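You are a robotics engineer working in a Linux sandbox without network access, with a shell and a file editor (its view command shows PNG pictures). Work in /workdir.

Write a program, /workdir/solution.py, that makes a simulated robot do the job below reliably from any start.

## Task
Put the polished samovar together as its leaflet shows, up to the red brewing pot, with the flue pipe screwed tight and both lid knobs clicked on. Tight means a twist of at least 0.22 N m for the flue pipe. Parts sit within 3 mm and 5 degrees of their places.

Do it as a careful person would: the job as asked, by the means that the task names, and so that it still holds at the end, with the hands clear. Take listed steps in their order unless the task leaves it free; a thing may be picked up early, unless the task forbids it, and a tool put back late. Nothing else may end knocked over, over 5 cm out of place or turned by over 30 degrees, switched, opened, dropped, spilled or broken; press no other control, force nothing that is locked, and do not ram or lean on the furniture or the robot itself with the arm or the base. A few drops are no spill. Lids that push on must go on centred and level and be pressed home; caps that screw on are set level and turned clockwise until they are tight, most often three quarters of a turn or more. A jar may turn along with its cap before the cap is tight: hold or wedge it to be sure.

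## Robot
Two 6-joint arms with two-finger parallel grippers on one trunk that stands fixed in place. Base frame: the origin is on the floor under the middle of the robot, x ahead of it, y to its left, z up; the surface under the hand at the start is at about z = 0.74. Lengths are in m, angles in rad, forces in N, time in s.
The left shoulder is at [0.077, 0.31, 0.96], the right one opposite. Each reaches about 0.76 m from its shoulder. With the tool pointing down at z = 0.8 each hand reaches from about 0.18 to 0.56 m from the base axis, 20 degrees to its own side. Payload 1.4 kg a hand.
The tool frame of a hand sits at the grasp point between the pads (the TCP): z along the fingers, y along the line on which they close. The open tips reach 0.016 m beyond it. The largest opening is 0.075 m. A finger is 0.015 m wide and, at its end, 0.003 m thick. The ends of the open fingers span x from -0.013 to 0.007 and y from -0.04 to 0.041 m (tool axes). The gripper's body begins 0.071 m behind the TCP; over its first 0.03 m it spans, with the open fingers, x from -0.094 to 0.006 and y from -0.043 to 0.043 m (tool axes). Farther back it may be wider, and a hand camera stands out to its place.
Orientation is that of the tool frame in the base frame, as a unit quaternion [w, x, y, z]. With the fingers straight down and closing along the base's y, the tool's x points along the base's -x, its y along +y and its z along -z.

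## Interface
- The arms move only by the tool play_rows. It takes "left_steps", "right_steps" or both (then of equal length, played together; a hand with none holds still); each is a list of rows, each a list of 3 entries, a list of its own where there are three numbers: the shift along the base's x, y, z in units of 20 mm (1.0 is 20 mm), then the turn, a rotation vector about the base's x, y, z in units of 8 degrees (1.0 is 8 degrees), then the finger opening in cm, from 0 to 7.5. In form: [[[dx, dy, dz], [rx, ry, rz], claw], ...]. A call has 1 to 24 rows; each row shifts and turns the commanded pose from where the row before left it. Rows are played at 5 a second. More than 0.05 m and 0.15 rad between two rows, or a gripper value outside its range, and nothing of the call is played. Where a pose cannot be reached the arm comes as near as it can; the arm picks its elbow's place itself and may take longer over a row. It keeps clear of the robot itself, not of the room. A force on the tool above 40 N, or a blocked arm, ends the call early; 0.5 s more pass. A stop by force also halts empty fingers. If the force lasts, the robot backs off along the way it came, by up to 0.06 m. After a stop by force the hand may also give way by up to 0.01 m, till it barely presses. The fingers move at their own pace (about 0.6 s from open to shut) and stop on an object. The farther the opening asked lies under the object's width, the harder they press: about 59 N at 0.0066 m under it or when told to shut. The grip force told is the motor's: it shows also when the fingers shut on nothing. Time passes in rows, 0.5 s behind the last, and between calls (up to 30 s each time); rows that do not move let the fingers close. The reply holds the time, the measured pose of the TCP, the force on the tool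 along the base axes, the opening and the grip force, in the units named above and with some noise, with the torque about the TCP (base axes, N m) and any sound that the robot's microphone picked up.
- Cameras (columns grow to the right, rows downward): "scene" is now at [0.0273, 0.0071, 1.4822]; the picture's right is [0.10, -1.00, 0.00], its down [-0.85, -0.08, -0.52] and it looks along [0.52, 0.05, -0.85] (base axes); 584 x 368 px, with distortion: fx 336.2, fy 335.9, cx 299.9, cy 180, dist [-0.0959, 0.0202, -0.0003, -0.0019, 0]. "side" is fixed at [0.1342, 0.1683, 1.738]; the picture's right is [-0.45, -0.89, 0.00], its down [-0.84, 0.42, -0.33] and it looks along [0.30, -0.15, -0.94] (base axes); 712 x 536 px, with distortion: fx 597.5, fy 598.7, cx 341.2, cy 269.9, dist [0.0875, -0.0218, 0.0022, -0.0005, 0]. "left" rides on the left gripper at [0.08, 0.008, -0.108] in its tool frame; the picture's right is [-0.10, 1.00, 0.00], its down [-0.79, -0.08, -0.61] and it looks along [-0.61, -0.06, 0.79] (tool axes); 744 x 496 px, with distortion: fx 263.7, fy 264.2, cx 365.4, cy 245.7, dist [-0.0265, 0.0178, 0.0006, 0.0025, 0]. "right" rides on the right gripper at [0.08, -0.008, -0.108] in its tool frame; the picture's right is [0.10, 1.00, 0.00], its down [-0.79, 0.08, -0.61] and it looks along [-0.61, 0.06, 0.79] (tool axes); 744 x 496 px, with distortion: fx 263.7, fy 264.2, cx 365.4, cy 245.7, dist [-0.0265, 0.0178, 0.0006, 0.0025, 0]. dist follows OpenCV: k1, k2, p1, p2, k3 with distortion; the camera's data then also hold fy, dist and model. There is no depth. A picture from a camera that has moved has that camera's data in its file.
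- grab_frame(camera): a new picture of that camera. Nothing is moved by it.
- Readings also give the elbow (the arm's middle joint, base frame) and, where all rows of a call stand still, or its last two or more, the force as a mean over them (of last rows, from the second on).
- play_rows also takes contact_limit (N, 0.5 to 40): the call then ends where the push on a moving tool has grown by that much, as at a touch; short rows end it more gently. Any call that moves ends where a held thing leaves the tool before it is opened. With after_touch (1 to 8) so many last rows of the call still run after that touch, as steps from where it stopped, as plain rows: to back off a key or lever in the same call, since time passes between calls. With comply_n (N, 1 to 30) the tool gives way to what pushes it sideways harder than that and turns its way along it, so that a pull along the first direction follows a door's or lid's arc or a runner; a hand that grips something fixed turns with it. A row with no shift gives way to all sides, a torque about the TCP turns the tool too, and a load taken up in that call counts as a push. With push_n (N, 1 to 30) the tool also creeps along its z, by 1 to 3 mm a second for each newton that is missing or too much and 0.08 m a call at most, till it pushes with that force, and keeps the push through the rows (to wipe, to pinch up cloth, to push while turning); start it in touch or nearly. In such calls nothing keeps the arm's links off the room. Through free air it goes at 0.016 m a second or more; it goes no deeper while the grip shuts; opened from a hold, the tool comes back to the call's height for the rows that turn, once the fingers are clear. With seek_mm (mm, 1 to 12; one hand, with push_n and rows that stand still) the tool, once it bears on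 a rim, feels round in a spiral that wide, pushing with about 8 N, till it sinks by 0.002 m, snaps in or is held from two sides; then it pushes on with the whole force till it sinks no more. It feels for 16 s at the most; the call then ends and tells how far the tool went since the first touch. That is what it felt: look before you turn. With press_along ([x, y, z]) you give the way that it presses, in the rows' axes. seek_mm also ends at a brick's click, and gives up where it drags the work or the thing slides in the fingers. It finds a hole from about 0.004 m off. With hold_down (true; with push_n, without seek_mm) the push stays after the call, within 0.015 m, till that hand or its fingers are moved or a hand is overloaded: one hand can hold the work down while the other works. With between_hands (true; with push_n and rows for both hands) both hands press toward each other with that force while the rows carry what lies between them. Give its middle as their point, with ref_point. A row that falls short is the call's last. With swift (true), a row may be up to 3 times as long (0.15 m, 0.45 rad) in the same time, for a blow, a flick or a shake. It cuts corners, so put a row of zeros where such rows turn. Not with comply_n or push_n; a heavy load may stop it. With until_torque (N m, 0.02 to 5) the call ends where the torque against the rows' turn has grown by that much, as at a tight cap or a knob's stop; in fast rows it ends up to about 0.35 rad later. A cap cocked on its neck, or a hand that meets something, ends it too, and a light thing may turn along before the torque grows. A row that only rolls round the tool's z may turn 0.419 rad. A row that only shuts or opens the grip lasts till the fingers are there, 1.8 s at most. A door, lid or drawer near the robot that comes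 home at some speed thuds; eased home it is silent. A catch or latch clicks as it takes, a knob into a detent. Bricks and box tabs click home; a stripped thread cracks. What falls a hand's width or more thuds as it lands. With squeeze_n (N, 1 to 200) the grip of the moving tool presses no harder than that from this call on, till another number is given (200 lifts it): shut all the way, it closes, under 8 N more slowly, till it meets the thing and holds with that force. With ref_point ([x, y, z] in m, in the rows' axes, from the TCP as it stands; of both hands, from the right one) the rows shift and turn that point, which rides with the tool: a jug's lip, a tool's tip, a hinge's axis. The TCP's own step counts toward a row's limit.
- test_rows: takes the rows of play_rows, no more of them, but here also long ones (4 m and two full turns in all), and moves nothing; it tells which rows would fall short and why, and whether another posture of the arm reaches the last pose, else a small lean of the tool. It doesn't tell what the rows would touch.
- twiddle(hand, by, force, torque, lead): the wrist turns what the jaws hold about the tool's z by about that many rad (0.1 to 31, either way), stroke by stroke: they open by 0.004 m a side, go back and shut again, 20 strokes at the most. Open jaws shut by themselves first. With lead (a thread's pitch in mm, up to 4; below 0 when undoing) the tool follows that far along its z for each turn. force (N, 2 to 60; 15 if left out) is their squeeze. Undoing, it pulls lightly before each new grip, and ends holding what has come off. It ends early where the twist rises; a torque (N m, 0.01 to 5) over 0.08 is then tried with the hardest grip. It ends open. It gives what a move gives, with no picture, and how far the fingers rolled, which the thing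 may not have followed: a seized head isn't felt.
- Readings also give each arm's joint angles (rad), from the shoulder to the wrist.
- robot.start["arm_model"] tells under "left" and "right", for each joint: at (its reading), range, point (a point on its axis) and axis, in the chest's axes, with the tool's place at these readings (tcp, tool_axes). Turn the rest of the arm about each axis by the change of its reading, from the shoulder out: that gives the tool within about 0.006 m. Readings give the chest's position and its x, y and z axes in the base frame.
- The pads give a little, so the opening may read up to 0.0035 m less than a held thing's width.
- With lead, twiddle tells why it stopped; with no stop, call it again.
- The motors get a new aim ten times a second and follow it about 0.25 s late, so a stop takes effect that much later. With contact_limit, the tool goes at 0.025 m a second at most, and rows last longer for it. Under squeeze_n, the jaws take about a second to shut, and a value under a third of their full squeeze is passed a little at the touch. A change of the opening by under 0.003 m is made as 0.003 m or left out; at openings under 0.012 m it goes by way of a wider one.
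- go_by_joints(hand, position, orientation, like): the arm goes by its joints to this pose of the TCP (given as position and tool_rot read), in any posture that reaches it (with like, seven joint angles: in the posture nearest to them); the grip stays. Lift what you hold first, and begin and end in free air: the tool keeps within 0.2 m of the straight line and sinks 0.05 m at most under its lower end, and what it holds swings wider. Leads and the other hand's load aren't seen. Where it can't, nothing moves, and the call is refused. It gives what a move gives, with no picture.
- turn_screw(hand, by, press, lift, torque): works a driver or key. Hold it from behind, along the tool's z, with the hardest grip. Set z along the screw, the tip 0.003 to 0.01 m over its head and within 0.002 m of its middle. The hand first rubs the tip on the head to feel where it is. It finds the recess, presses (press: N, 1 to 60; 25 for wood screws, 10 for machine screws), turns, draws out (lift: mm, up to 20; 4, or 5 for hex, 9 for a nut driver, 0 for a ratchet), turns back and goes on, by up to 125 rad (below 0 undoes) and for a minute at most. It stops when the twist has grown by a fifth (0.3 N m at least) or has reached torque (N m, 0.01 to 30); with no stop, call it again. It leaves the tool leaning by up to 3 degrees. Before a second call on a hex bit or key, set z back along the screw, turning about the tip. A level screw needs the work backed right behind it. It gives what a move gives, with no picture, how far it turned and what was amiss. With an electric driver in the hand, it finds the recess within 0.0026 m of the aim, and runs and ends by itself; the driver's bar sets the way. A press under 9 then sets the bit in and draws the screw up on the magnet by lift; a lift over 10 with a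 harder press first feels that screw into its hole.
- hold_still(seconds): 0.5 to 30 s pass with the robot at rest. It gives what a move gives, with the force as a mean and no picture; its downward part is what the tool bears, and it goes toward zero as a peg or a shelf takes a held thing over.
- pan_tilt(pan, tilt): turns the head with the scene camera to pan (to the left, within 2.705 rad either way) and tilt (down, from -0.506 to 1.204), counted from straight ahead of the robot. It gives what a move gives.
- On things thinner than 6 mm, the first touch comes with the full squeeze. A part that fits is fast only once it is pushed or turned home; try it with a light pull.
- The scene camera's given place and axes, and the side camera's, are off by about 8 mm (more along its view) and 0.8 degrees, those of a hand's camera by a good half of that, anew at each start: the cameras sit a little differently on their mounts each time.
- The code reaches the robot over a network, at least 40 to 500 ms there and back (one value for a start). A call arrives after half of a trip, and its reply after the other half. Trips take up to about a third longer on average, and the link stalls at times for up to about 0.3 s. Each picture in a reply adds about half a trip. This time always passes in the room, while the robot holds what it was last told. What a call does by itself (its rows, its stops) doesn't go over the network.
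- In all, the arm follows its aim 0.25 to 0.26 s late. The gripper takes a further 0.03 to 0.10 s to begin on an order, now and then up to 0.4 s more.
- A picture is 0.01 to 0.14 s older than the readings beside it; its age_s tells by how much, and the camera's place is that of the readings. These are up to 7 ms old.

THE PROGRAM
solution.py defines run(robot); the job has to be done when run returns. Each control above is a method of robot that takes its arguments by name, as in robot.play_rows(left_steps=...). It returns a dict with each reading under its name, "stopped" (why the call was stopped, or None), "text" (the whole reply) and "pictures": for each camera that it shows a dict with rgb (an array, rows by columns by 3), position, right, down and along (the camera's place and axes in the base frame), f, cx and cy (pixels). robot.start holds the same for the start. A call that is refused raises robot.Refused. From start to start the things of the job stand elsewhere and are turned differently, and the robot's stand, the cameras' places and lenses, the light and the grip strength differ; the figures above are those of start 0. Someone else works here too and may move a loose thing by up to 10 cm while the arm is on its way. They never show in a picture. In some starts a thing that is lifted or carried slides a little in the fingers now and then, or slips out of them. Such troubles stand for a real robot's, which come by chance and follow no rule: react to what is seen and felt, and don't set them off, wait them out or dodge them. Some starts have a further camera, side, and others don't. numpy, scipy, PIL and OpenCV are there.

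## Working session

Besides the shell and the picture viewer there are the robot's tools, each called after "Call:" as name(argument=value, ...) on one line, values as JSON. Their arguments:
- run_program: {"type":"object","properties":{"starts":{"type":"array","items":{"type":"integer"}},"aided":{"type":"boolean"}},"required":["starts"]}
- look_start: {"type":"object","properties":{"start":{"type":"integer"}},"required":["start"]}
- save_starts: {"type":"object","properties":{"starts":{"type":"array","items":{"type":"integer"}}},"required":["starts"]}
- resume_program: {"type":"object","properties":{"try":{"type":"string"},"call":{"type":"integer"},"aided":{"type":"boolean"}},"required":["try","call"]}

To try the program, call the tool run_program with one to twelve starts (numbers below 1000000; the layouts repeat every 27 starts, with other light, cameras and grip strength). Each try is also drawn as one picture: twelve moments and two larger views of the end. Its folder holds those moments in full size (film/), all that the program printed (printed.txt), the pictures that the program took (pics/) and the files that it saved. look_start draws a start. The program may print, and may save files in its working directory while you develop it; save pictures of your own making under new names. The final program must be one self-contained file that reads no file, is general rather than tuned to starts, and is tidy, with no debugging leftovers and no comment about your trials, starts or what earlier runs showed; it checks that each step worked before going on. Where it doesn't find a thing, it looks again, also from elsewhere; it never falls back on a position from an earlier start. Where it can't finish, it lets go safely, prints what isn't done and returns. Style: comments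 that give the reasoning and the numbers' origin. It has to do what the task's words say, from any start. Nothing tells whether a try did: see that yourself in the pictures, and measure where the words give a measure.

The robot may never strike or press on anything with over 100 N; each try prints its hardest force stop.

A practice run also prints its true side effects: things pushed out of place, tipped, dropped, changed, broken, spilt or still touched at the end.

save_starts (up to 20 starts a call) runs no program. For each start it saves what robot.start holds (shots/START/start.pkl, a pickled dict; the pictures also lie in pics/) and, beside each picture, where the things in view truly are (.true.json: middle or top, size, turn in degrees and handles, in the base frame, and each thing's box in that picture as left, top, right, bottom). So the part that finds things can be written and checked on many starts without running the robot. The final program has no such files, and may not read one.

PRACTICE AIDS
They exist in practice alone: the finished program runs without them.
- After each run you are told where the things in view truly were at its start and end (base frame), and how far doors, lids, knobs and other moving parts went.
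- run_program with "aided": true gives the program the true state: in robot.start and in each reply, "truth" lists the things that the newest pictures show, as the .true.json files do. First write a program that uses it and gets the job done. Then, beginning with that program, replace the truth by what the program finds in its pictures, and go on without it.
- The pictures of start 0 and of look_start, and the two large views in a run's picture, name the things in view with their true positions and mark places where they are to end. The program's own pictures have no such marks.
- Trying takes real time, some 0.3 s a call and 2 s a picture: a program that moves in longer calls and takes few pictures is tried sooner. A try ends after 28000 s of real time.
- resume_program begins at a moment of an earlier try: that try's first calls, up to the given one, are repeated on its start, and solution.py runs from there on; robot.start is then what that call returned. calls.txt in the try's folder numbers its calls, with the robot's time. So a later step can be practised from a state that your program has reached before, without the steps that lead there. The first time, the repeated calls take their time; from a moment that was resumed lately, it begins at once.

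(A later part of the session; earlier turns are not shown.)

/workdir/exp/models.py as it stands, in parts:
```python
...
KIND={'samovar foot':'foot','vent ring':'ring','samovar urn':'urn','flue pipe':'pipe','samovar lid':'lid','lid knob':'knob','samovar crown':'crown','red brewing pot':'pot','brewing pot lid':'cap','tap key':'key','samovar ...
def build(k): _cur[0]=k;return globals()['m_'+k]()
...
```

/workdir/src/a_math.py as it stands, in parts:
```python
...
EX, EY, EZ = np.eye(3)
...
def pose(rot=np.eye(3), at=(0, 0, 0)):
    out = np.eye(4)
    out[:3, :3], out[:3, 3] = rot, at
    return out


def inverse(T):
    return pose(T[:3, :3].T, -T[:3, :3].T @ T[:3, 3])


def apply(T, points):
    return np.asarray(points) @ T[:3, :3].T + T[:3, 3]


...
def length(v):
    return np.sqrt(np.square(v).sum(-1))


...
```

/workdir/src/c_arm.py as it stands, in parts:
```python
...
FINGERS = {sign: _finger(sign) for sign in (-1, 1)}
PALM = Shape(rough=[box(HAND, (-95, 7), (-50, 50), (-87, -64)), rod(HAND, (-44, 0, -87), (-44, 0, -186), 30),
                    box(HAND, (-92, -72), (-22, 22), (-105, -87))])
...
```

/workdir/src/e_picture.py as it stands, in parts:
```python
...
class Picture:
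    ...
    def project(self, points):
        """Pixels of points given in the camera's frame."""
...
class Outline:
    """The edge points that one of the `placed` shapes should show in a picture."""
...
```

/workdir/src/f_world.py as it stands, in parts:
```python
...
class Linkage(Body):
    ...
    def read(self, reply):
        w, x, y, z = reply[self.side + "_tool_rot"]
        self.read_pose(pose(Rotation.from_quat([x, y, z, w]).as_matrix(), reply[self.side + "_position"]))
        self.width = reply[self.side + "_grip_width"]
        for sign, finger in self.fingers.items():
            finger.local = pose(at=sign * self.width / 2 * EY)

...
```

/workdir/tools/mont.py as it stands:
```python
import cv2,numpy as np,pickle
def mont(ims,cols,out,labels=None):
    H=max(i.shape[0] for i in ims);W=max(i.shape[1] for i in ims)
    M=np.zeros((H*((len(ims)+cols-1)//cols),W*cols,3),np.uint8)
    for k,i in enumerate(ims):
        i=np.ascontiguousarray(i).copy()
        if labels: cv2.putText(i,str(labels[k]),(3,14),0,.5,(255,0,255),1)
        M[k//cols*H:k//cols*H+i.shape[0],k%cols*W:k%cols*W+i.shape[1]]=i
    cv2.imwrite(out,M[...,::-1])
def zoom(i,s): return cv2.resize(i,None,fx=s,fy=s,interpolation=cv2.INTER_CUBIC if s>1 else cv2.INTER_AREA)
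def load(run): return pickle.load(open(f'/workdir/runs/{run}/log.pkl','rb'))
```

```bash
cd /workdir/runs/012_start0 && ls -la --time-style=full-iso state_*.pkl snaps.pkl film.png | cut -c24-; ls pics | wc -l; ls film
python - <<'E'
import pickle
S=pickle.load(open('snaps.pkl','rb'))
print(len(S))
for u in S[-1]['truth']: print({k:v for k,v in u.items() if k!='box'})
E
```

```text
t 1442741 1970-01-01 00:00:00.000000000 +0000 film.png
t  662868 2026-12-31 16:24:07.804496414 +0000 snaps.pkl
t  386931 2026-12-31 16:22:27.748491631 +0000 state_cap.pkl
t  386931 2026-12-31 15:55:50.908982060 +0000 state_clear.pkl
t  386934 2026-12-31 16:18:09.749518755 +0000 state_crown.pkl
t  277971 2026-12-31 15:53:13.369009327 +0000 state_foot.pkl
t  386930 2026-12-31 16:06:57.177324636 +0000 state_handle1.pkl
t  386939 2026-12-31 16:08:06.839776361 +0000 state_handle2.pkl
t  386938 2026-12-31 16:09:43.534880927 +0000 state_key.pkl
t  386936 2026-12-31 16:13:00.311932068 +0000 state_knob1.pkl
t  386935 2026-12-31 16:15:20.073588698 +0000 state_knob2.pkl
t  386937 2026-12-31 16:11:04.639334702 +0000 state_lid.pkl
t  386930 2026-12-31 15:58:34.721875610 +0000 state_pipe.pkl
t  386933 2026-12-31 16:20:04.367674659 +0000 state_pot.pkl
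t  386932 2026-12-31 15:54:46.335384738 +0000 state_ring.pkl
t  386930 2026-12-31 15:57:07.046990074 +0000 state_stand.pkl
t  386931 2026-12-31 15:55:51.392415315 +0000 state_urn.pkl
274
00_0s.png
01_49s.png
02_83s.png
03_135s.png
04_212s.png
05_330s.png
06_458s.png
07_630s.png
08_775s.png
09_957s.png
10_1120s.png
11_1339s.png
133
{'name': 'samovar foot', 'centre': [0.332, 0.032, 0.776], 'size': [0.12, 0.12, 0.072], 'yaw': -93.0, 'tilt': 0, 'foot_top_z': [0.74, 0.812]}
{'name': 'vent ring', 'centre': [0.332, 0.032, 0.782], 'size': [0.054, 0.054, 0.024], 'yaw': -77.0, 'tilt': 0, 'foot_top_z': [0.77, 0.794]}
{'name': 'samovar urn', 'centre': [0.303, 0.034, 0.843], 'size': [0.182, 0.174, 0.112], 'yaw': -92.0, 'tilt': 0, 'foot_top_z': [0.787, 0.899]}
{'name': 'tap key', 'centre': [0.245, 0.036, 0.841], 'size': [0.031, 0.017, 0.055], 'yaw': -92.0, 'tilt': 0, 'foot_top_z': [0.814, 0.869]}
{'name': 'samovar handle', 'centre': [0.336, 0.113, 0.877], 'size': [0.017, 0.054, 0.017], 'yaw': -93.0, 'tilt': 2, 'foot_top_z': [0.868, 0.886]}
{'name': 'samovar handle', 'centre': [0.329, -0.047, 0.877], 'size': [0.017, 0.054, 0.017], 'yaw': -92.0, 'tilt': 15, 'foot_top_z': [0.866, 0.887]}
{'name': 'samovar lid', 'centre': [0.332, 0.032, 0.906], 'size': [0.12, 0.12, 0.026], 'yaw': -91.0, 'tilt': 0, 'foot_top_z': [0.893, 0.919]}
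{'name': 'samovar crown', 'centre': [0.332, 0.032, 0.933], 'size': [0.061, 0.061, 0.029], 'yaw': 73.0, 'tilt': 0, 'foot_top_z': [0.919, 0.948]}
{'name': 'red brewing pot', 'centre': [0.333, 0.033, 0.97], 'size': [0.121, 0.072, 0.058], 'yaw': -93.0, 'tilt': 0, 'foot_top_z': [0.941, 0.999]}
{'name': 'brewing pot lid', 'centre': [0.333, 0.033, 1.006], 'size': [0.046, 0.046, 0.029], 'yaw': -48.0, 'tilt': 0, 'foot_top_z': [0.992, 1.021]}
{'name': 'flue pipe', 'centre': [0.332, 0.032, 0.866], 'size': [0.034, 0.034, 0.136], 'yaw': 167.0, 'tilt': 0, 'foot_top_z': [0.798, 0.934]}
{'name': 'lid knob', 'centre': [0.333, 0.076, 0.916], 'size': [0.018, 0.018, 0.019], 'yaw': -47.0, 'tilt': 0, 'foot_top_z': [0.906, 0.925]}
{'name': 'lid knob', 'centre': [0.331, -0.012, 0.916], 'size': [0.018, 0.018, 0.019], 'yaw': -167.0, 'tilt': 0, 'foot_top_z': [0.906, 0.925]}
{'name': 'large gear', 'centre': [0.365, 0.705, 0.764], 'size': [0.059, 0.058, 0.049], 'yaw': -90.0, 'tilt': 0, 'foot_top_z': [0.74, 0.789]}
{'name': 'polishing holder', 'centre': [0.614, -0.128, 0.753], 'size': [0.184, 0.064, 0.026], 'yaw': -83.0, 'tilt': 0, 'foot_top_z': [0.74, 0.766]}
{'name': 'gear cover', 'centre': [0.475, 0.67, 0.754], 'size': [0.124, 0.069, 0.028], 'yaw': -90.0, 'tilt': 0, 'foot_top_z': [0.74, 0.767]}
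```

```bash
cd /workdir/runs/012_start0 && sed -n 1,150p log.txt | cut -c1-230
```

```text
[0 0s] missing []
[1 0s] look l urn:0.65 foot:0.61 ring:0.78 
[2 0s] look r pot:0.67 holder:0.72 urn:0.62 
[2 0s] === STATE foot cpu 1
[2 0s] MOVE crown left cost 0.3 tilt 0 w 61 from [341. 108.] to [338.9 202.9 740. ]
[2 0s]   way r 1 [-1.3 -0.1  1.8  1.2  0.   0. ]
[3 7s]   way l 2 [-0.6  0.6  1.8  0.8 -0.   0.2]
[5 11s] look l foot:0.76 crown:0.68 lid:0.61 pot:0.52  | crown [340.3 108.5 740. ] tilt 0.0 true [341. 108.] [740. 769.] 0
[6 13s]   glide l err [-0.9  1.  -0.1] z 789.6 [-1.4, 1.6, 2.4] {'learn': True}
[7 15s]   glide l err [-0.6  0.7 -1.1] z 788.6 [1.5, -1.4, -1.0] {'learn': True}
[8 16s]   glide l err [-0.5  0.8 -1. ] z 788.7 [1.5, -1.6, -1.1] {'learn': True}
[9 17s]   glide l err [ 1.4 -0.7  1.5] z 791.2 [-0.5, 0.7, 0.0] {'learn': True}
[10 17s] look l foot:0.77 crown:0.67 pot:0.48 knob:0.79  | crown [340.1 108.3 740. ] tilt 0.0 true [341. 108.] [740. 769.] 0
[11 20s]   glide l err [-1.6  1.8 -1.3] z 766.1 [-0.6, 0.1, 1.2] {'learn': True}
[12 22s]   glide l err [ 0.6 -0.  -0.5] z 766.9 [-2.0, 2.1, -0.1] {'learn': True}
[16 28s]   opening 51.0 width 59.8 57.2
[17 29s]   opening 0.0 width 59.8 57.4
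[18 31s]   glide l err [-0.7  0.3 -0.7] z 769.2 [0.6, 0.1, -3.1] 
[19 31s] look l crown:0.70 foot:0.74 pipe:0.77 pot:0.53  | crown [339.1 108.6 772.6] tilt 0.6 true [340. 107.] [769. 798.] 0
[19 31s]   way l 1 [-0.4  0.5  2.1  0.6  0.   0.4]
[21 34s] look l urn:0.59 crown:0.74 ring:0.63 pot:0.56  | crown [339.4 202.  760.2] tilt 0.1 true [340. 201.] [757. 787.] 0
[22 36s]   glide l err [-1.1  0.2 -0.9] z 744.1 [1.7, -1.5, -1.5] {'learn': True}
[23 38s]   glide l err [-0.4 -0.5 -0.3] z 744.7 [2.2, -1.2, -1.8] {'learn': True}
[24 39s]   glide l err [0.3 0.5 0.4] z 745.4 [-0.4, -0.1, -1.5] {'learn': True}
[25 39s] look l urn:0.58 crown:0.74 ring:0.61 pot:0.52  | crown [338.3 202.8 745.7] tilt 0.2 true [339. 202.] [743. 772.] 1
[26 42s]   glide l err [ 5.3 -2.6  3.6] z 742.3 [-1.4, 1.0, 3.7] {'pace': 0.003}
[27 43s]   glide l err [ 4.9 -2.4  5. ] z 742.0 [-1.9, -0.5, 6.6] {'pace': 0.003}
[35 54s]   opening 75.0 width 74.9 0.0
[36 56s]   glide l err [-0.2  0.   0.7] z 802.6 [0.8, 0.1, -1.9] 
[37 56s] look l urn:0.63 crown:0.76 ring:0.62 foot:0.80  | crown [343.5 200.8 742.5] tilt 0.3 true [344. 200.] [740. 769.] 0
[37 56s] MOVE foot left cost 0.1 tilt 12 w 9 from [468.3  78.9] to [338.2  30.  740. ]
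[37 56s]   way l 1 [-0.5  0.8  1.3  0.9 -0.   0. ]
[39 60s] look l foot:0.71 pipe:0.73 lid:0.61 holder:0.75  | foot [468.4  78.7 740. ] tilt 0.0 true [468.  79.] [740. 812.] 0
[40 62s]   glide l err [ 1.2 -0.6  1.2] z 835.6 [0.2, -0.4, 1.1] {'learn': True}
[41 63s]   glide l err [-1.6  0.9 -2. ] z 832.4 [1.6, -0.8, 0.5] {'learn': True}
[42 64s]   glide l err [-2.1  0.7 -1. ] z 833.4 [0.1, -0.2, -0.8] {'learn': True}
[43 66s]   glide l err [ 1.8 -0.9  1.5] z 835.9 [2.5, -2.5, -0.1] {'learn': True}
[44 66s] look l foot:0.72 lid:0.63 pipe:0.71 holder:0.77  | foot [468.4  78.7 740. ] tilt 0.0 true [468.  79.] [740. 812.] 0
[45 69s]   glide l err [ 0.3 -0.1  2.3] z 808.7 [0.8, 0.2, 1.8] {'learn': True}
[46 70s]   glide l err [-1.8  1.3 -2. ] z 804.4 [-5.6, 3.6, -0.3] {'learn': True}
[47 72s]   glide l err [ 0.6 -0.2  0.5] z 806.9 [0.9, -0.4, -1.5] {'learn': True}
[52 79s]   opening 0.0 width 9.4 58.2
[53 80s]   opening 0.0 width 9.4 58.8
[54 82s]   glide l err [-15.1   8.7 -25.1] z 744.9 [-4.7, 3.3, -12.1] 
[55 82s] look l foot:0.72 lid:0.64 pipe:0.74 holder:0.84  | foot [455.1  86.1 746.9] tilt 2.6 true [456.  85.] [743. 822.] 2
[55 82s]   way l 2 [-0.8  0.5  1.7  0.6 -0.1 -0.2]
[57 86s] look l foot:0.69 crown:0.68 lid:0.50 pot:0.54  | foot [330.4  37.6 748. ] tilt 2.0 true [332.  36.] [744. 822.] 2
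[58 88s]   glide l err [-9.6  9.3 -4.1] z 740.9 [0.6, 1.2, -1.1] {'learn': True}
[59 90s]   glide l err [-9.2  8.5 -3.4] z 741.6 [-0.6, -0.6, -5.4] {'learn': True}
[60 91s]   glide l err [-4.4  4.  -3.4] z 741.6 [2.3, -1.3, -8.5] {'learn': True}
[61 92s]   glide l err [-3.6  3.8 -3.7] z 741.3 [2.2, -1.9, -6.2] {'learn': True}
[62 92s] look l foot:0.67 crown:0.61 lid:0.37 pot:0.55 pipe:0.72  | foot [333.7  34.1 740.9] tilt 0.8 true [335.  32.] [740. 812.] 0
[63 95s]   glide l err [-4.5  3.9  2.4] z 739.4 [-3.5, 2.5, 0.2] {'pace': 0.003}
[68 104s]   opening 35.0 width 35.4 0.1
[69 106s]   glide l err [ 2.3 -2.6  4.3] z 847.4 [0.4, -0.5, -1.5] 
[70 106s] look l foot:0.72 crown:0.65 lid:0.46 pot:0.57  | foot [334.2  33.6 740.6] tilt 0.2 true [335.  33.] [740. 812.] 0
[70 106s] === STATE ring cpu 5
[70 106s] MOVE ring left cost 1.1 tilt 15 w 54 from [314.8 321.5] to [334.3  33.5 772.6]
[70 106s]   way l 2 [-0.3  0.3  2.3  0.6 -0.2  1.2]
[72 110s] look l urn:0.40 ring:0.75 pipe:0.75 holder:0.80 lid:0.61  | ring [314.8 321.7 740. ] tilt 0.0 true [314. 321.] [740. 764.] 0
[73 113s]   glide l err [ 6.7 -1.3  0.1] z 786.3 [0.3, -1.0, 1.5] {'learn': True}
[74 114s]   glide l err [ 1.9 -0.4 -1.3] z 785.0 [-0.5, 0.2, 0.1] {'learn': True}
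[75 116s]   glide l err [ 2.7 -1.   3.2] z 789.4 [2.8, -1.2, -1.2] {'learn': True}
[76 117s]   glide l err [ 0.1 -0.2 -0.4] z 785.9 [0.2, -1.6, -0.1] {'learn': True}
[77 117s] look l urn:0.37 ring:0.74 pipe:0.71  | ring [314.8 321.7 740. ] tilt 0.0 true [314. 321.] [740. 764.] 0
[78 119s]   glide l err [ 4.9 -0.9  0.6] z 761.7 [-0.1, -0.3, 1.0] {'learn': True}
[79 121s]   glide l err [-0.1 -0.1  0.1] z 761.2 [-0.2, 0.4, 1.7] {'learn': True}
[83 126s]   opening 44.0 width 53.0 55.8
[84 127s]   opening 0.0 width 53.0 56.2
[85 129s]   glide l err [ 2.7 -0.8  1.4] z 771.3 [1.0, -0.9, -3.9] 
[86 129s] look l urn:0.36 ring:0.72 pipe:0.77 knob:0.79  | ring [315.9 320.9 772.3] tilt 0.8 true [315. 321.] [771. 796.] 0
[86 129s]   way l 3 [-0.6  0.8  1.4  1.1  0.2 -0.8]
[88 136s] look l foot:0.72 ring:0.74 urn:0.60 pot:0.51 lid:0.77  | foot [334.5  33.2 740.2] tilt 0.2 true [335.  33.] [740. 812.] 0 | ring [340.2  35.6 799.5] tilt 0.9 true [340.  35.] [799. 824.] 0
[89 138s]   glide l err [ 3.9 -0.7  1.2] z 786.4 [1.3, 0.4, 1.5] {'learn': True}
[90 139s]   glide l err [ 1.1  0.2 -0.7] z 784.5 [-3.0, 3.1, -0.1] {'learn': True}
[91 140s]   glide l err [ 0.7 -0.6  0.4] z 785.6 [4.3, -3.4, -2.3] {'learn': True}
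[92 141s]   glide l err [ 1.3  1.2 -0.8] z 784.4 [0.6, 0.5, -0.6] {'learn': True}
[93 141s] look l foot:0.71 ring:0.72 urn:0.54 pot:0.39 lid:0.73 holder:0.73  | foot [334.7  33.1 740.1] tilt 0.1 true [335.  33.] [740. 812.] 0 | ring [336.1  34.2 784.3] tilt 0.6 true [336.  34.] [784. 809.] 0
[94 144s]   glide l err [ 0.3 -0.5  0. ] z 785.1 [3.3, -1.4, -1.3] {'learn': True}
[95 144s] look l foot:0.73 ring:0.71 urn:0.57 pot:0.42 lid:0.76  | foot [334.7  33.  740.1] tilt 0.2 true [335.  33.] [740. 812.] 0 | ring [335.   32.9 785. ] tilt 0.2 true [335.  33.] [785. 810.] 0
[96 147s]   glide l err [ 0.7 -0.7 -0.5] z 777.6 [2.2, -1.8, -0.9] {'pace': 0.003}
[97 148s]   glide l err [ 0.4 -0.6  0.8] z 771.3 [-2.4, 1.8, 0.9] {'pace': 0.003}
[99 152s] lowered miss [ 0.6  0.7 -2.8] force [-0.8  0.3  0.2] [-0.03, 0.09, -0.02]
[101 155s] press 9 miss [ 2.1  1.  -4.9] force [-1.2  0.4  7.4] [-0.08, -0.11, 0.03]
[103 158s] eased miss [ 0.1  0.9 -2.9] force [-0.2 -0.1 -1.5] [0.02, 0.02, -0.02]
[104 158s] look l foot:0.71 ring:0.68 urn:0.47 pot:0.40 lid:0.69 holder:0.73  | foot [334.8  33.  740. ] tilt 0.2 true [335.  33.] [740. 812.] 0 | ring [335.3  33.4 769.9] tilt 0.5 true [335.  33.] [770. 794.] 0
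[111 169s]   opening 75.0 width 74.9 0.0
[112 171s]   glide l err [ 0.6 -0.7  1.9] z 827.1 [0.6, 0.6, -1.5] 
[113 171s] look l foot:0.74 ring:0.73 urn:0.62 pot:0.55 lid:0.80  | foot [334.8  32.9 740.1] tilt 0.2 true [335.  33.] [740. 812.] 0 | ring [335.6  33.3 770.2] tilt 1.2 true [335.  33.] [770. 794.] 0
[113 171s] === STATE clear cpu 6
[113 171s] === STATE urn cpu 7
[113 171s] MOVE urn left cost 0.4 tilt 15 w 3 from [440.1 327.8] to [334.6  32.8 791.1]
[113 171s]   way l 2 [ 0.   0.6  1.3  1.1 -0.3 -1.2]
[115 176s] look l urn:0.69  | urn [440.1 327.8 740. ] tilt 0.0 true [468. 327.] [740. 852.] 0
[116 178s]   glide l err [ 0.7 -0.4  1.2] z 875.8 [0.5, -0.5, 0.9] {'learn': True}
[117 179s]   glide l err [0.3 0.9 1.3] z 875.9 [-3.0, 0.6, -0.2] {'learn': True}
[118 181s]   glide l err [ 0.4 -0.3  1.2] z 875.8 [-2.0, 1.1, -0.6] {'learn': True}
[119 182s]   glide l err [0.4 0.2 0.8] z 875.4 [-0.8, -0.1, 1.5] {'learn': True}
[120 182s] look l urn:0.66  | urn [440.1 327.8 740. ] tilt 0.0 true [468. 327.] [740. 852.] 0
[121 185s]   glide l err [ 0.4  0.  -1.7] z 844.8 [1.3, 1.1, 2.6] {'learn': True}
[125 190s]   opening 0.0 width 4.4 59.2
[126 192s]   opening 0.0 width 4.4 58.8
[127 194s]   glide l err [ 0.9  0.3 -2.6] z 767.4 [0.7, -0.4, -6.2] 
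[128 194s] look l urn:0.58  | urn [439.5 330.2 768.2] tilt 1.9 true [470. 328.] [763. 881.] 2
[128 194s]   way l 1 [-0.8  0.2  1.8  1.   0.2  1. ]
[131 203s] look l urn:0.48 foot:0.77 ring:0.70 lid:0.54 holder:0.74  | foot [334.7  33.  740.1] tilt 0.2 true [335.  33.] [740. 812.] 0 | urn [330.7  33.8 830.6] tilt 0.2 true [302.  34.] [830. 944.] 1
[132 206s]   glide l err [-5.   4.4 -6.2] z 809.9 [-0.7, -0.6, -3.5] {'learn': True}
[133 207s]   glide l err [-0.5 -0.1  0.7] z 816.8 [1.3, -1.6, -5.1] {'learn': True}
[134 207s] look l urn:0.48 foot:0.75 ring:0.53 lid:0.51 holder:0.73  | foot [334.7  33.  740.1] tilt 0.2 true [335.  33.] [740. 812.] 0 | urn [332.   33.  816.8] tilt 0.2 true [303.  33.] [816. 930.] 0
[135 210s]   glide l err [-3.6  2.6 -2.4] z 813.7 [-1.1, -0.8, -4.0] {'learn': True}
[136 211s]   glide l err [-0.7 -0.2 -0.2] z 815.9 [1.7, -2.0, -5.0] {'learn': True}
[137 212s]   glide l err [-1.2  0.3 -0.6] z 815.6 [0.5, -1.4, -4.0] {'learn': True}
[138 214s]   glide l err [-1.2  0.4 -0.6] z 815.6 [1.5, -2.5, -4.7] {'learn': True}
[139 214s] look l urn:0.51 foot:0.75 lid:0.50 holder:0.73 handle:0.59  | foot [334.7  33.  740.1] tilt 0.2 true [335.  33.] [740. 812.] 0 | urn [332.6  34.3 816. ] tilt 0.1 true [304.  34.] [816. 929.] 0
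[140 216s]   glide l err [ 0.1  0.3 -0.6] z 815.5 [-0.8, 0.8, -4.8] {'learn': True}
[141 216s] look l urn:0.51 foot:0.75 ring:0.76 lid:0.52 holder:0.72  | foot [334.6  33.  740.2] tilt 0.2 true [335.  33.] [740. 812.] 0 | urn [333.2  33.7 816. ] tilt 0.2 true [304.  34.] [816. 929.] 0
[142 219s]   glide l err [-1.6  1.8 -1.8] z 807.2 [0.0, 0.1, -3.1] {'pace': 0.003}
[143 220s]   glide l err [-0.6 -0.1 -0.3] z 799.8 [-0.5, -0.1, -3.1] {'pace': 0.003}
[144 222s]   glide l err [-0.7  0.2 -0.2] z 792.7 [0.4, -0.9, -0.8] {'pace': 0.003}
[145 223s]   glide l err [-0.1  0.4 -0.8] z 787.3 [0.5, -0.4, -3.1] {'pace': 0.003}
[147 227s] lowered miss [-1.5  0.5 -6.1] force [-1.1  0.9 -0.3] [-0.02, -0.01, -0.02]
[149 230s] press 9 miss [-3.   0.4 -6.8] force [-0.2  0.2  4.3] [-0.01, -0.14, -0.02]
[151 234s] eased miss [-1.6  0.8 -6.2] force [-1.2  1.6 -1.4] [0.01, 0.12, -0.07]
[152 234s] look l urn:0.52 foot:0.74 lid:0.56 holder:0.75 key:0.65  | foot [334.7  33.  740.2] tilt 0.2 true [335.  33.] [740. 812.] 0 | urn [333.9  34.2 786.7] tilt 0.6 true [304.  34.] [786. 900.] 0
[156 240s]   opening 30.0 width 30.2 0.0
[157 242s]   glide l err [ 0.9 -1.6  3. ] z 926.5 [0.3, -0.9, -1.4] 
[158 242s] look l urn:0.60 foot:0.76 lid:0.57 holder:0.73 pot:0.55  | foot [334.6  33.  740.2] tilt 0.2 true [335.  33.] [740. 812.] 0 | urn [333.9  34.3 786.8] tilt 0.3 true [305.  33.] [787. 899.] 0
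[158 242s] === STATE stand cpu 10
[158 242s] MOVE pipe left cost 3.8 tilt 137 w 34 from [618.5  58.1] to [394.4 369.9 756.9]
[158 242s]   way l 2 [-0.3  1.   1.1  0.3  0.5  0.6]
[160 249s] look l pipe:0.64 holder:0.70 lid:0.63 pot:0.62  | pipe [587.  118.1 757. ] tilt 90.0 true [618.  58.] [740. 774.] 90
[161 251s]   glide l err [ 3.6 -0.6  7.1] z 802.2 [-8.6, 3.6, 0.9] {'learn': True}
[162 252s]   glide l err [ 2.3 -0.5  4. ] z 799.1 [-5.3, 0.9, 0.8] {'learn': True}
[163 254s]   glide l err [-2.7  1.3 -2.9] z 792.2 [-3.7, 1.2, 0.6] {'learn': True}
[164 256s]   glide l err [ 0.7 -0.3  0.8] z 795.9 [2.7, -0.5, -1.9] {'learn': True}
[165 256s] look l pipe:0.68 holder:0.69 lid:0.61 pot:0.67  | pipe [586.9 118.2 757. ] tilt 90.0 true [618.  58.] [740. 774.] 90
[166 259s]   glide l err [-0.3  0.4  0.2] z 766.3 [-4.3, 1.2, 1.4] {'learn': True}
[169 263s]   opening 24.0 width 33.0 56.5
[170 264s]   opening 0.0 width 33.0 57.0
[171 267s]   glide l err [ 2.8 -0.9 -0.2] z 786.8 [4.4, -1.5, -3.0] 
[172 267s] look l pipe:0.66 holder:0.63 lid:0.63 pot:0.65  | pipe [589.4 118.2 785.6] tilt 89.3 true [621.  57.] [768. 804.] 89
[172 267s]   way l 2 [0.3 0.5 2.1 0.3 0.8 1.3]
[174 272s] look l pipe:0.70 urn:0.52 crown:0.61 foot:0.55  | pipe [395.8 373.3 780.3] tilt 90.4 true [427. 312.] [760. 796.] 90
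[175 275s]   glide l err [-4.5 -0.6 -2.9] z 759.0 [-0.8, -0.8, -1.4] {'learn': True}
[176 276s]   glide l err [-1.8 -0.3 -1.7] z 760.3 [0.7, 0.5, -3.4] {'learn': True}
[177 277s]   glide l err [1.8 0.7 1.9] z 763.9 [-0.1, 0.4, -3.4] {'learn': True}
[178 279s]   glide l err [1.5 0.3 0.2] z 762.2 [0.5, -0.5, -1.0] {'learn': True}
[179 279s] look l pipe:0.62 urn:0.52 crown:0.57 foot:0.49  | pipe [395.1 370.3 762.7] tilt 89.8 true [426. 310.] [745. 779.] 90
[180 281s]   glide l err [1.6 0.5 2. ] z 757.7 [-3.1, -0.1, 0.4] {'pace': 0.003}
[181 283s]   glide l err [1.7 0.7 3.6] z 757.6 [0.6, 1.5, 3.4] {'pace': 0.003}
```

```bash
cd /workdir && ls runs/012_start0/pics | head -14; cat runs/012_start0/pics/005_left.json; echo; cat tools/vis0.py tools/ba.py; cat tmp/f2.py
```

```text
000_left.json
000_left.png
000_right.json
000_right.png
000_scene.json
000_scene.png
000_side.json
000_side.png
001_left.json
001_left.png
002_right.json
002_right.png
006_left.json
006_left.png

import sys,pickle,time
sys.path.insert(0,'/workdir/tools')
from mont import *
for f in ('src/a_math.py','src/b_solid.py','src/e_picture.py','exp/models.py'): exec(compile(open('/workdir/'+f).read(),f,'exec'))
np.set_printoptions(precision=2,suppress=True,linewidth=170)
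SH={k:build(k) for k in KIND.values()}
def rough_hand(h):
    s=1 if h=='left' else -1
    S=[Hull(HAND,[(x,y*sg,z) for x,y,z in [(-12,30,22),(12,30,22),(-12,48,22),(12,48,22),(14,30,-75),(14,70,-75),(-95,30,-75),(-95,70,-75),(-40,30,0)]]) for sg in(-1,1)]
    r=np.array([-.0985*s,.9951,0]);a=unit([-.6087,-.0603*s,.7911]);r=unit(r-a*(r@a))
    return Shape(*S,box(HAND,(-100,15),(-65,65),(-200,-52))),inverse(pose(np.column_stack([r,np.cross(a,r),a]),[.08,.008*s,-.108]))
RH={h:rough_hand(h) for h in('left','right')}
def near_truth(L,i):
    out=[]
    for j in sorted(range(len(L)),key=lambda j:abs(j-i)):
        if not L[j][2].get('pictures'): continue
        for t in L[j][2]['truth']:
            if t['name'] not in KIND: continue
            same=[u for u in out if u['name']==t['name']]
            if not same or (len(same)==1 and KIND[t['name']] in('knob','handle') and length(np.subtract(same[0]['centre'],t['centre']))>.04): out.append(t)
    if not any(u['name']=='polishing holder' for u in out):
        H=[u for u in out if u['name']=='samovar handle']
        if len(H)==2:
            u=min(H,key=lambda u:np.dot(u['centre'],rot_z(u['yaw']*DEG)[:,0]));out.append(dict(u,name='polishing holder',tilt=0,foot_top_z=[.74]))
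    return out
def frames(run):
    out=[];L=load(run)
    for i,(n,kw,r) in enumerate(L):
        if 'left_position' in r: last=r
        for h,p in r.get('pictures',{}).items():
            if h not in RH: continue
            ob=[(KIND[t['name']],true_pose(t)) for t in near_truth(L,i)]
            out.append(dict(run=run,i=i,h=h,data=p,ob=[o for o in ob if o[1] is not None],read={k:v for k,v in last.items() if k.startswith(h)}))
    return out
def placed_of(F,cam): return [(SH[k],T) for k,T in F['ob']]+[(RH[F['h']][0],cam@RH[F['h']][1])]
def outlines(F,pic,cam):
    pl=placed_of(F,cam);O=[]
    for k in range(len(F['ob'])):
        d=length(apply(pl[k][1],pl[k][0].centre)-cam[:3,3])
        if d>.5: continue
        o=Outline(pic,cam,pl,k);o.k=k
        if len(o.pixels)>10: O.append(o)
    return O
def fitcam(F,cam=None):
    pic=Picture(F['data'])
    sched=(3,1.5,.7)
    if cam is None:
        cam=pic.told;O=outlines(F,pic,cam);sched=(8,5,3,1.5,.7)
        if not O: return cam,0
        best=(-1,0)
        pts=[apply(inverse(cam)@F['ob'][o.k][1],o.local[::4]) for o in O]
        G=np.array([(a,b,c) for a in np.arange(-8,8.1,.7) for b in np.arange(-8,8.1,.7) for c in(-3,0,3)])*DEG
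        Rs=Rotation.from_rotvec(G).as_matrix();sc=0
        for o,p in zip(O,pts):
            px=pic.project(np.einsum('nj,gji->ngi',p,Rs));a=4*o.normals[::4,None]
            sc=sc+(o.evidence(sampled(pic.looks,px-a),sampled(pic.looks,px+a),slice(None,None,4))*o.signed[::4,None]).sum(0)/np.sqrt(len(p))
        cam=nudged(cam,np.r_[0,0,0,G[np.argmax(sc)]])
    for blur in sched:
        O=outlines(F,pic,cam)
        if not O: return cam,0
        J=np.vstack([-o.jacobian@adjoint(inverse(F['ob'][o.k][1])@cam) for o in O]);C=[o.candidates(pic,2.5*blur+1) for o in O]
        off=np.vstack([c[0] for c in C]);w=np.vstack([c[1] for c in C]);sg=np.concatenate([o.signed for o in O]);d=np.zeros(6)
        for it in range(8):
            y,q=matched(off,w,J@d,blur);q2=q*np.where(sg,1,.3 if blur<2 else .05)
            d=np.linalg.solve(J.T@(J*q2[:,None])+np.diag([1e4]*3+[400]*3),J.T@(q2*y))
        cam=nudged(cam,d)
    return cam,q[sg].mean()
def overlay(F,cam,kind=None,S=500,pad=12):
    pic=Picture(F['data']);O=[o for o in outlines(F,pic,cam) if kind in(None,F['ob'][o.k][0])]
    if not O: print('none',F['i'],kind,[o[0] for o in F['ob']]);return np.zeros((S,S,3),np.uint8)
    if kind: O=[max(O,key=lambda o:len(o.pixels))]
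    px=np.vstack([o.pixels for o in O]);lo=px.min(0)-pad;hi=px.max(0)+pad;s=S/(hi-lo).max();c=(lo+hi)/2
    M=np.array([[-s,0,S/2+s*c[0]],[0,-s,S/2+s*c[1]]]);im=cv2.warpAffine(F['data']['rgb'],M,(S,S),flags=cv2.INTER_CUBIC)
    for o in O:
        for p,sg in zip(o.pixels,o.signed): cv2.circle(im,tuple(np.round((M[:,:2]@p+M[:,2])*16).astype(int)),14,(0,255,255) if sg else (255,0,255),-1,cv2.LINE_AA,4)
    return im
exec(open('/workdir/tools/vis0.py').read())
from scipy.spatial import cKDTree
FR=pickle.load(open('tmp/FR.pkl','rb'))
names=list(PINFO);ix={n:i for i,n in enumerate(names)};n0=len(names)
inst={}
for F in FR:
    F.setdefault('ob0',list(F['ob']))
    F['inst']=[inst.setdefault((k,T.round(4).tobytes()),[len(inst),T,T2,k]) for (k,T),(_,T2) in zip(F['ob0'],F['ob'])]
N=n0+6*len(inst)
for blur in eval(sys.argv[1]):
    SH.update({k:build(k) for k in SH});pert={}
    for n in names:
        v=PV.get(n,PINFO[n][0]);PV[n]=v+1e-3;pert.setdefault(n.split('.')[0],[]).append((ix[n],build(n.split('.')[0])));PV[n]=v
    H=np.zeros((N,N));g=np.zeros(N);back=[];stat={}
    for n in names: H[ix[n],ix[n]]+=1/PINFO[n][1]**2;g[ix[n]]+=(PINFO[n][0]-PV[n])/PINFO[n][1]**2
    for i,T0,T,k in inst.values():
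        A=np.kron(np.eye(2),T[:3,:3]);e=3 if k in('pot','holder','urn') else 1
        W=A.T@np.diag(1/np.array([.3e-3*e,.3e-3*e,.3e-3 if k in('handle','pipe') else 1e-5,1e-4,1e-4,.3*DEG])**2)@A;sl=slice(n0+6*i,n0+6*i+6)
        H[sl,sl]+=W;g[sl]+=W@change_between(T,T0)
    for F in FR:
        pic=Picture(F['data']);cam=F['cam'];Hcc=np.diag([1e4]*3+[400.]*3);gc=np.zeros(6);Hc=np.zeros((6,N))
        for o in outlines(F,pic,cam):
            k,T=F['ob'][o.k];sa=inverse(cam)@T;pixel=length(apply(sa,SH[k].centre))/pic.focal[0];eye=inverse(sa)[:3,3]
            Js=[]
            for j,sh in pert[k]:
                p,_=sh.edges(eye,o.spacing*pixel);d,nn=cKDTree(p).query(o.local)
                Js.append(((p[nn]-o.local)*o.jacobian[:,:3]).sum(1)/1e-3*(d<5e-5))
            i=F['inst'][o.k][0];cols=[j for j,_ in pert[k]]+list(range(n0+6*i,n0+6*i+6));J=np.hstack([np.array(Js).T,o.jacobian]);Jc=-o.jacobian@adjoint(inverse(sa))
            y,q=matched(*o.candidates(pic,2.5*blur+1),np.zeros(len(J)),blur);w=q*np.where(o.signed,1,.6)
            H[np.ix_(cols,cols)]+=J.T@(J*w[:,None]);g[cols]+=J.T@(w*y);Hcc+=Jc.T@(Jc*w[:,None]);gc+=Jc.T@(w*y);Hc[:,cols]+=Jc.T@(J*w[:,None])
            stat.setdefault(k,[]).append((q.mean(),np.sqrt((w*y*y).sum()/(w.sum()+1e-9))))
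        K=np.linalg.inv(Hcc);H-=Hc.T@K@Hc;g-=Hc.T@K@gc;back.append((K,gc,Hc))
    d=np.linalg.solve(H,g)
    for n in names: PV[n]+=float(np.clip(d[ix[n]],-1,1))
    for v in inst.values(): v[2]=nudged(v[2],d[n0+6*v[0]:][:6])
    for F,(K,gc,Hc) in zip(FR,back): F['cam']=nudged(F['cam'],K@(gc-Hc@d));F['K']=K;F['ob']=[(v[3],v[2]) for v in F['inst']]
    print(blur,{k:np.mean(v,0).round(2).tolist() for k,v in stat.items()},flush=True)
json.dump(PV,open('exp/params.json','w'));pickle.dump(FR,open('tmp/FR.pkl','wb'))
for k in SH: print(k,' '.join(f'{n.split(".")[1]}={PV[n]:.1f}' for n in names if n.startswith(k+'.')))
exec(open('/workdir/tools/vis0.py').read())
FR=pickle.load(open('tmp/FR.pkl','rb'));D={(int(F['run'][:3]),F['i']):F for F in FR}
sel=eval(sys.argv[1])
mont([overlay(D[r,i],D[r,i]['cam'],k,400) for r,i,k in sel],4,'tmp/a.png',sel)cat: runs/012_start0/pics/005_left.json: No such file or directory
```

```bash
cd /workdir; cat runs/012_start0/pics/006_left.json; echo; head -12 runs/012_start0/calls.txt | cut -c1-150; ls runs/012_start0/pics | grep png | tr '\n' ' '
```

```text
{"position": [0.2899, 0.175, 0.9128], "right": [0.8145, 0.5801, 0.0114], "down": [0.4515, -0.6461, 0.6154], "along": [0.3643, -0.496, -0.7882], "f": 263.7, "cx": 365.4, "cy": 245.7, "fy": 264.2, "dist": [-0.0265, 0.0178, 0.0006, 0.0025, 0], "model": "radial", "age_s": 0.032}
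1 0.4 s grab_frame
2 1.4 s grab_frame
3 6.9 s play_rows
4 10.7 s play_rows
5 11.2 s grab_frame
6 13.4 s play_rows
7 14.8 s play_rows
8 16.0 s play_rows
9 17.3 s play_rows
10 17.8 s grab_frame
11 20.1 s play_rows
12 21.9 s play_rows
000_left.png 000_right.png 000_scene.png 000_side.png 001_left.png 002_right.png 006_left.png 012_left.png 023_left.png 026_left.png 031_left.png 046_left.png 049_left.png 055_left.png 068_left.png 071_left.png 077_left.png 087_left.png 090_left.png 096_left.png 107_left.png 110_left.png 115_left.png 118_left.png 128_left.png 139_left.png 141_left.png 147_left.png 156_left.png 160_left.png 163_left.png 169_left.png 171_left.png 183_left.png 190_left.png 192_left.png 198_left.png 206_left.png 208_left.png 214_left.png 223_left.png 226_left.png 231_left.png 241_left.png 244_left.png 250_left.png 259_left.png 262_left.png 267_left.png 278_left.png 280_left.png 284_left.png 286_left.png 292_left.png 315_left.png 348_left.png 381_left.png 413_left.png 446_left.png 462_left.png 465_left.png 473_left.png 476_right.png 479_right.png 488_right.png 491_right.png 494_right.png 496_right.png 506_right.png 511_right.png 513_right.png 515_right.png 525_right.png 528_right.png 533_right.png 538_right.png 547_right.png 549_right.png 559_right.png 564_right.png 566_right.png 571_right.png 579_right.png 582_right.png 586_right.png 589_right.png 601_right.png 608_right.png 611_right.png 614_right.png 624_right.png 626_right.png 629_right.png 632_right.png 637_right.png 650_right.png 657_right.png 661_left.png 666_left.png 675_left.png 677_left.png 682_left.png 699_left.png 705_left.png 707_left.png 712_left.png 721_left.png 723_left.png 726_left.png 730_left.png 733_left.png 741_left.png 757_left.png 764_left.png 766_left.png 771_left.png 780_left.png 782_left.png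 787_left.png 789_left.png 800_left.png 810_left.png 814_right.png 818_right.png 822_right.png 828_right.png 831_right.png 836_right.png 847_right.png 856_right.png 858_right.png 861_right.png 871_right.png 874_right.png 879_right.png 890_right.png 896_right.png 
```

```bash
cd /workdir && cat > tools/snap.py <<'E'
"""Offline access to a dev run's looks."""
import sys,os,glob,json,pickle,time
os.environ['OMP_NUM_THREADS']=os.environ['OPENBLAS_NUM_THREADS']='1'
sys.path.insert(0,'/workdir/tools')
from mont import *
for f in ('src/a_math.py','src/b_solid.py','src/c_arm.py','src/e_picture.py','exp/models.py'): exec(compile(open('/workdir/'+f).read(),f,'exec'))
np.set_printoptions(precision=1,suppress=True,linewidth=170)
SH={k:build(k) for k in KIND.values()}
def rundir(r): return glob.glob(f'/workdir/runs/{r:03d}_*')[0]
def picdata(f):
    d=json.load(open(f[:-3]+'json'));d['rgb']=cv2.imread(f)[...,::-1].copy();return d
def snaps(r):
    d=rundir(r);S=[];f=open(d+'/snaps.pkl','rb')
    while True:
        try: x=pickle.load(f);S+=x if isinstance(x,list) else [x]
        except EOFError: break
    P=sorted((f for f in glob.glob(d+'/pics/*.png') if '/000_' not in f),key=lambda f:int(f.split('/')[-1].split('_')[0]))
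    for i,s in enumerate(S): s['file']=P[s.get('pic',i+1)-1];s['run']=r
    return {s['call']:s for s in S}
def placed_of(F):
    pl=[(SH[t[0]],t[1]) for t in F['things']]
    if F.get('tool') is not None: pl+=[(FINGERS[s],F['tool']@pose(at=s*F['width']/2*EY)) for s in(-1,1)]+[(PALM,F['tool'])]
    return pl
def outlines(F,pic,far=.5,fingers=False):
    pl=placed_of(F);O=[]
    for k in range(len(F['things'])+2*fingers):
        if length(apply(pl[k][1],pl[k][0].centre)-F['cam'][:3,3])>far: continue
        o=Outline(pic,F['cam'],pl,k);o.k=k;o.name=F['things'][k][0] if k<len(F['things']) else 'f'
        if len(o.pixels)>10: O.append(o)
    return O
def overlay(F,kind=None,S=400,pad=14,dots=True):
    data=picdata(F['file']);pic=Picture(data);O=outlines(F,pic,1.5,F.get('tool') is not None);sg=-1 if F.get('tool') is not None else 1
    if kind:
        t=min((t for t in F['things'] if t[0]==kind),key=lambda t:length(t[1][:3,3]-(F['cam'] if sg>0 else F['tool'])[:3,3]))
        px=pic.project(apply(inverse(F['cam'])@t[1],SH[kind].skin));lo=px.min(0)-pad;hi=px.max(0)+pad
    else: lo,hi=np.zeros(2),pic.size
    s=S/(hi-lo).max()*sg;c=(lo+hi)/2;H=S if kind else S*2//3
    M=np.array([[s,0,S/2-s*c[0]],[0,s,H/2-s*c[1]]]);im=cv2.warpAffine(data['rgb'],M,(S,H),flags=cv2.INTER_CUBIC)
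    for o in O*dots:
        for p,g in zip(o.pixels,o.signed): cv2.circle(im,tuple(np.round((M[:,:2]@p+M[:,2])*16).astype(int)),12,(0,255,255) if g else (255,0,255),-1,cv2.LINE_AA,4)
    return im
if __name__=='__main__':
    # snap.py RUN "[(call,kind),...]" [size] [pad] [dots]
    S=snaps(int(sys.argv[1]));sel=eval(sys.argv[2]);a=[int(x) for x in sys.argv[3:]];size=a[0] if a else 400
    mont([overlay(S[c],k,size,*a[1:]) for c,k in sel],1600//size,'/workdir/tmp/a.png',sel)
E
grep " look " runs/012_start0/log.txt | awk -F'|' '{split($1,a," "); split($NF,b," "); printf "%s:%s ", substr(a[1],2), b[1]}'; echo
```

```text
1:[1 2:[2 5:crown 10:crown 19:crown 21:crown 25:crown 37:crown 39:foot 44:foot 55:foot 57:foot 62:foot 70:foot 72:ring 77:ring 86:ring 88:ring 93:ring 95:ring 104:ring 113:ring 115:urn 120:urn 128:urn 131:urn 134:urn 139:urn 141:urn 152:urn 158:urn 160:pipe 165:pipe 172:pipe 174:pipe 179:pipe 188:pipe 190:pipe 195:pipe 204:pipe 207:pipe 212:pipe 221:pipe 223:pipe 228:pipe 238:pipe 240:pipe 244:pipe 246:pipe 251:pipe 273:pipe 304:pipe 335:pipe 365:pipe 397:pipe 412:pipe 415:pipe 422:pipe 425:handle 428:handle 437:handle 439:handle 442:handle 444:handle 454:handle 459:handle 461:handle 463:handle 472:handle 475:handle 480:handle 485:handle 493:handle 495:handle 505:handle 510:handle 512:key 516:key 524:key 527:key 531:key 534:key 545:key 552:key 555:lid 558:lid 568:lid 570:lid 572:lid 575:lid 580:lid 593:lid 600:lid 603:knob 608:knob 617:knob 619:knob 624:knob 640:knob 646:knob 648:knob 653:knob 662:knob 664:knob 666:knob 670:knob 673:knob 681:knob 697:knob 703:knob 705:crown 710:crown 719:crown 721:crown 726:crown 728:crown 739:crown 748:crown 752:pot 756:pot 760:pot 766:pot 769:pot 774:pot 784:pot 793:pot 795:cap 798:cap 808:cap 811:cap 816:cap 826:cap 832:cap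 
```

```bash
cd /workdir && python tools/snap.py 12 "[(141,None),(246,None),(444,None),(495,None),(534,None),(580,None),(624,None),(681,None),(774,None)]" 533
```

```text
(no output)
```

View /workdir/tmp/a.png

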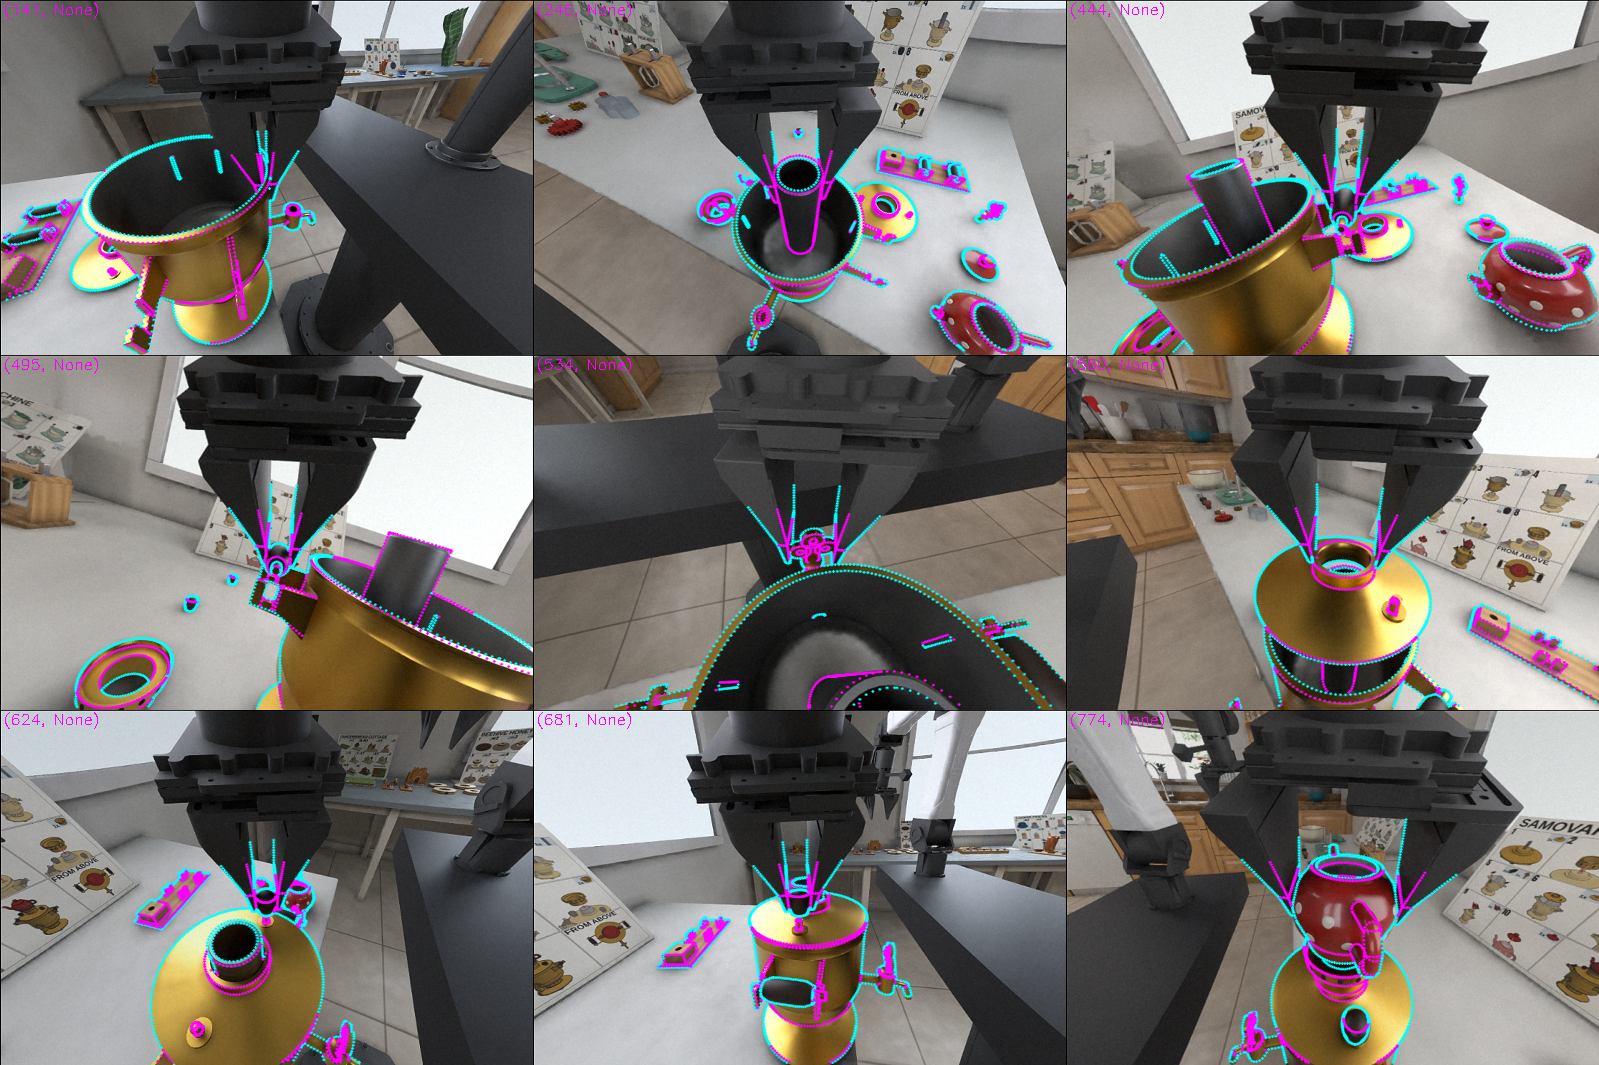

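```bash
cd /workdir && python tools/snap.py 12 "[(681,'urn'),(681,'lid'),(703,'lid'),(703,'knob'),(748,'crown'),(774,'crown'),(832,'pot'),(816,'cap'),(832,'cap')]" 533 10 0
```

```text
(no output)
```

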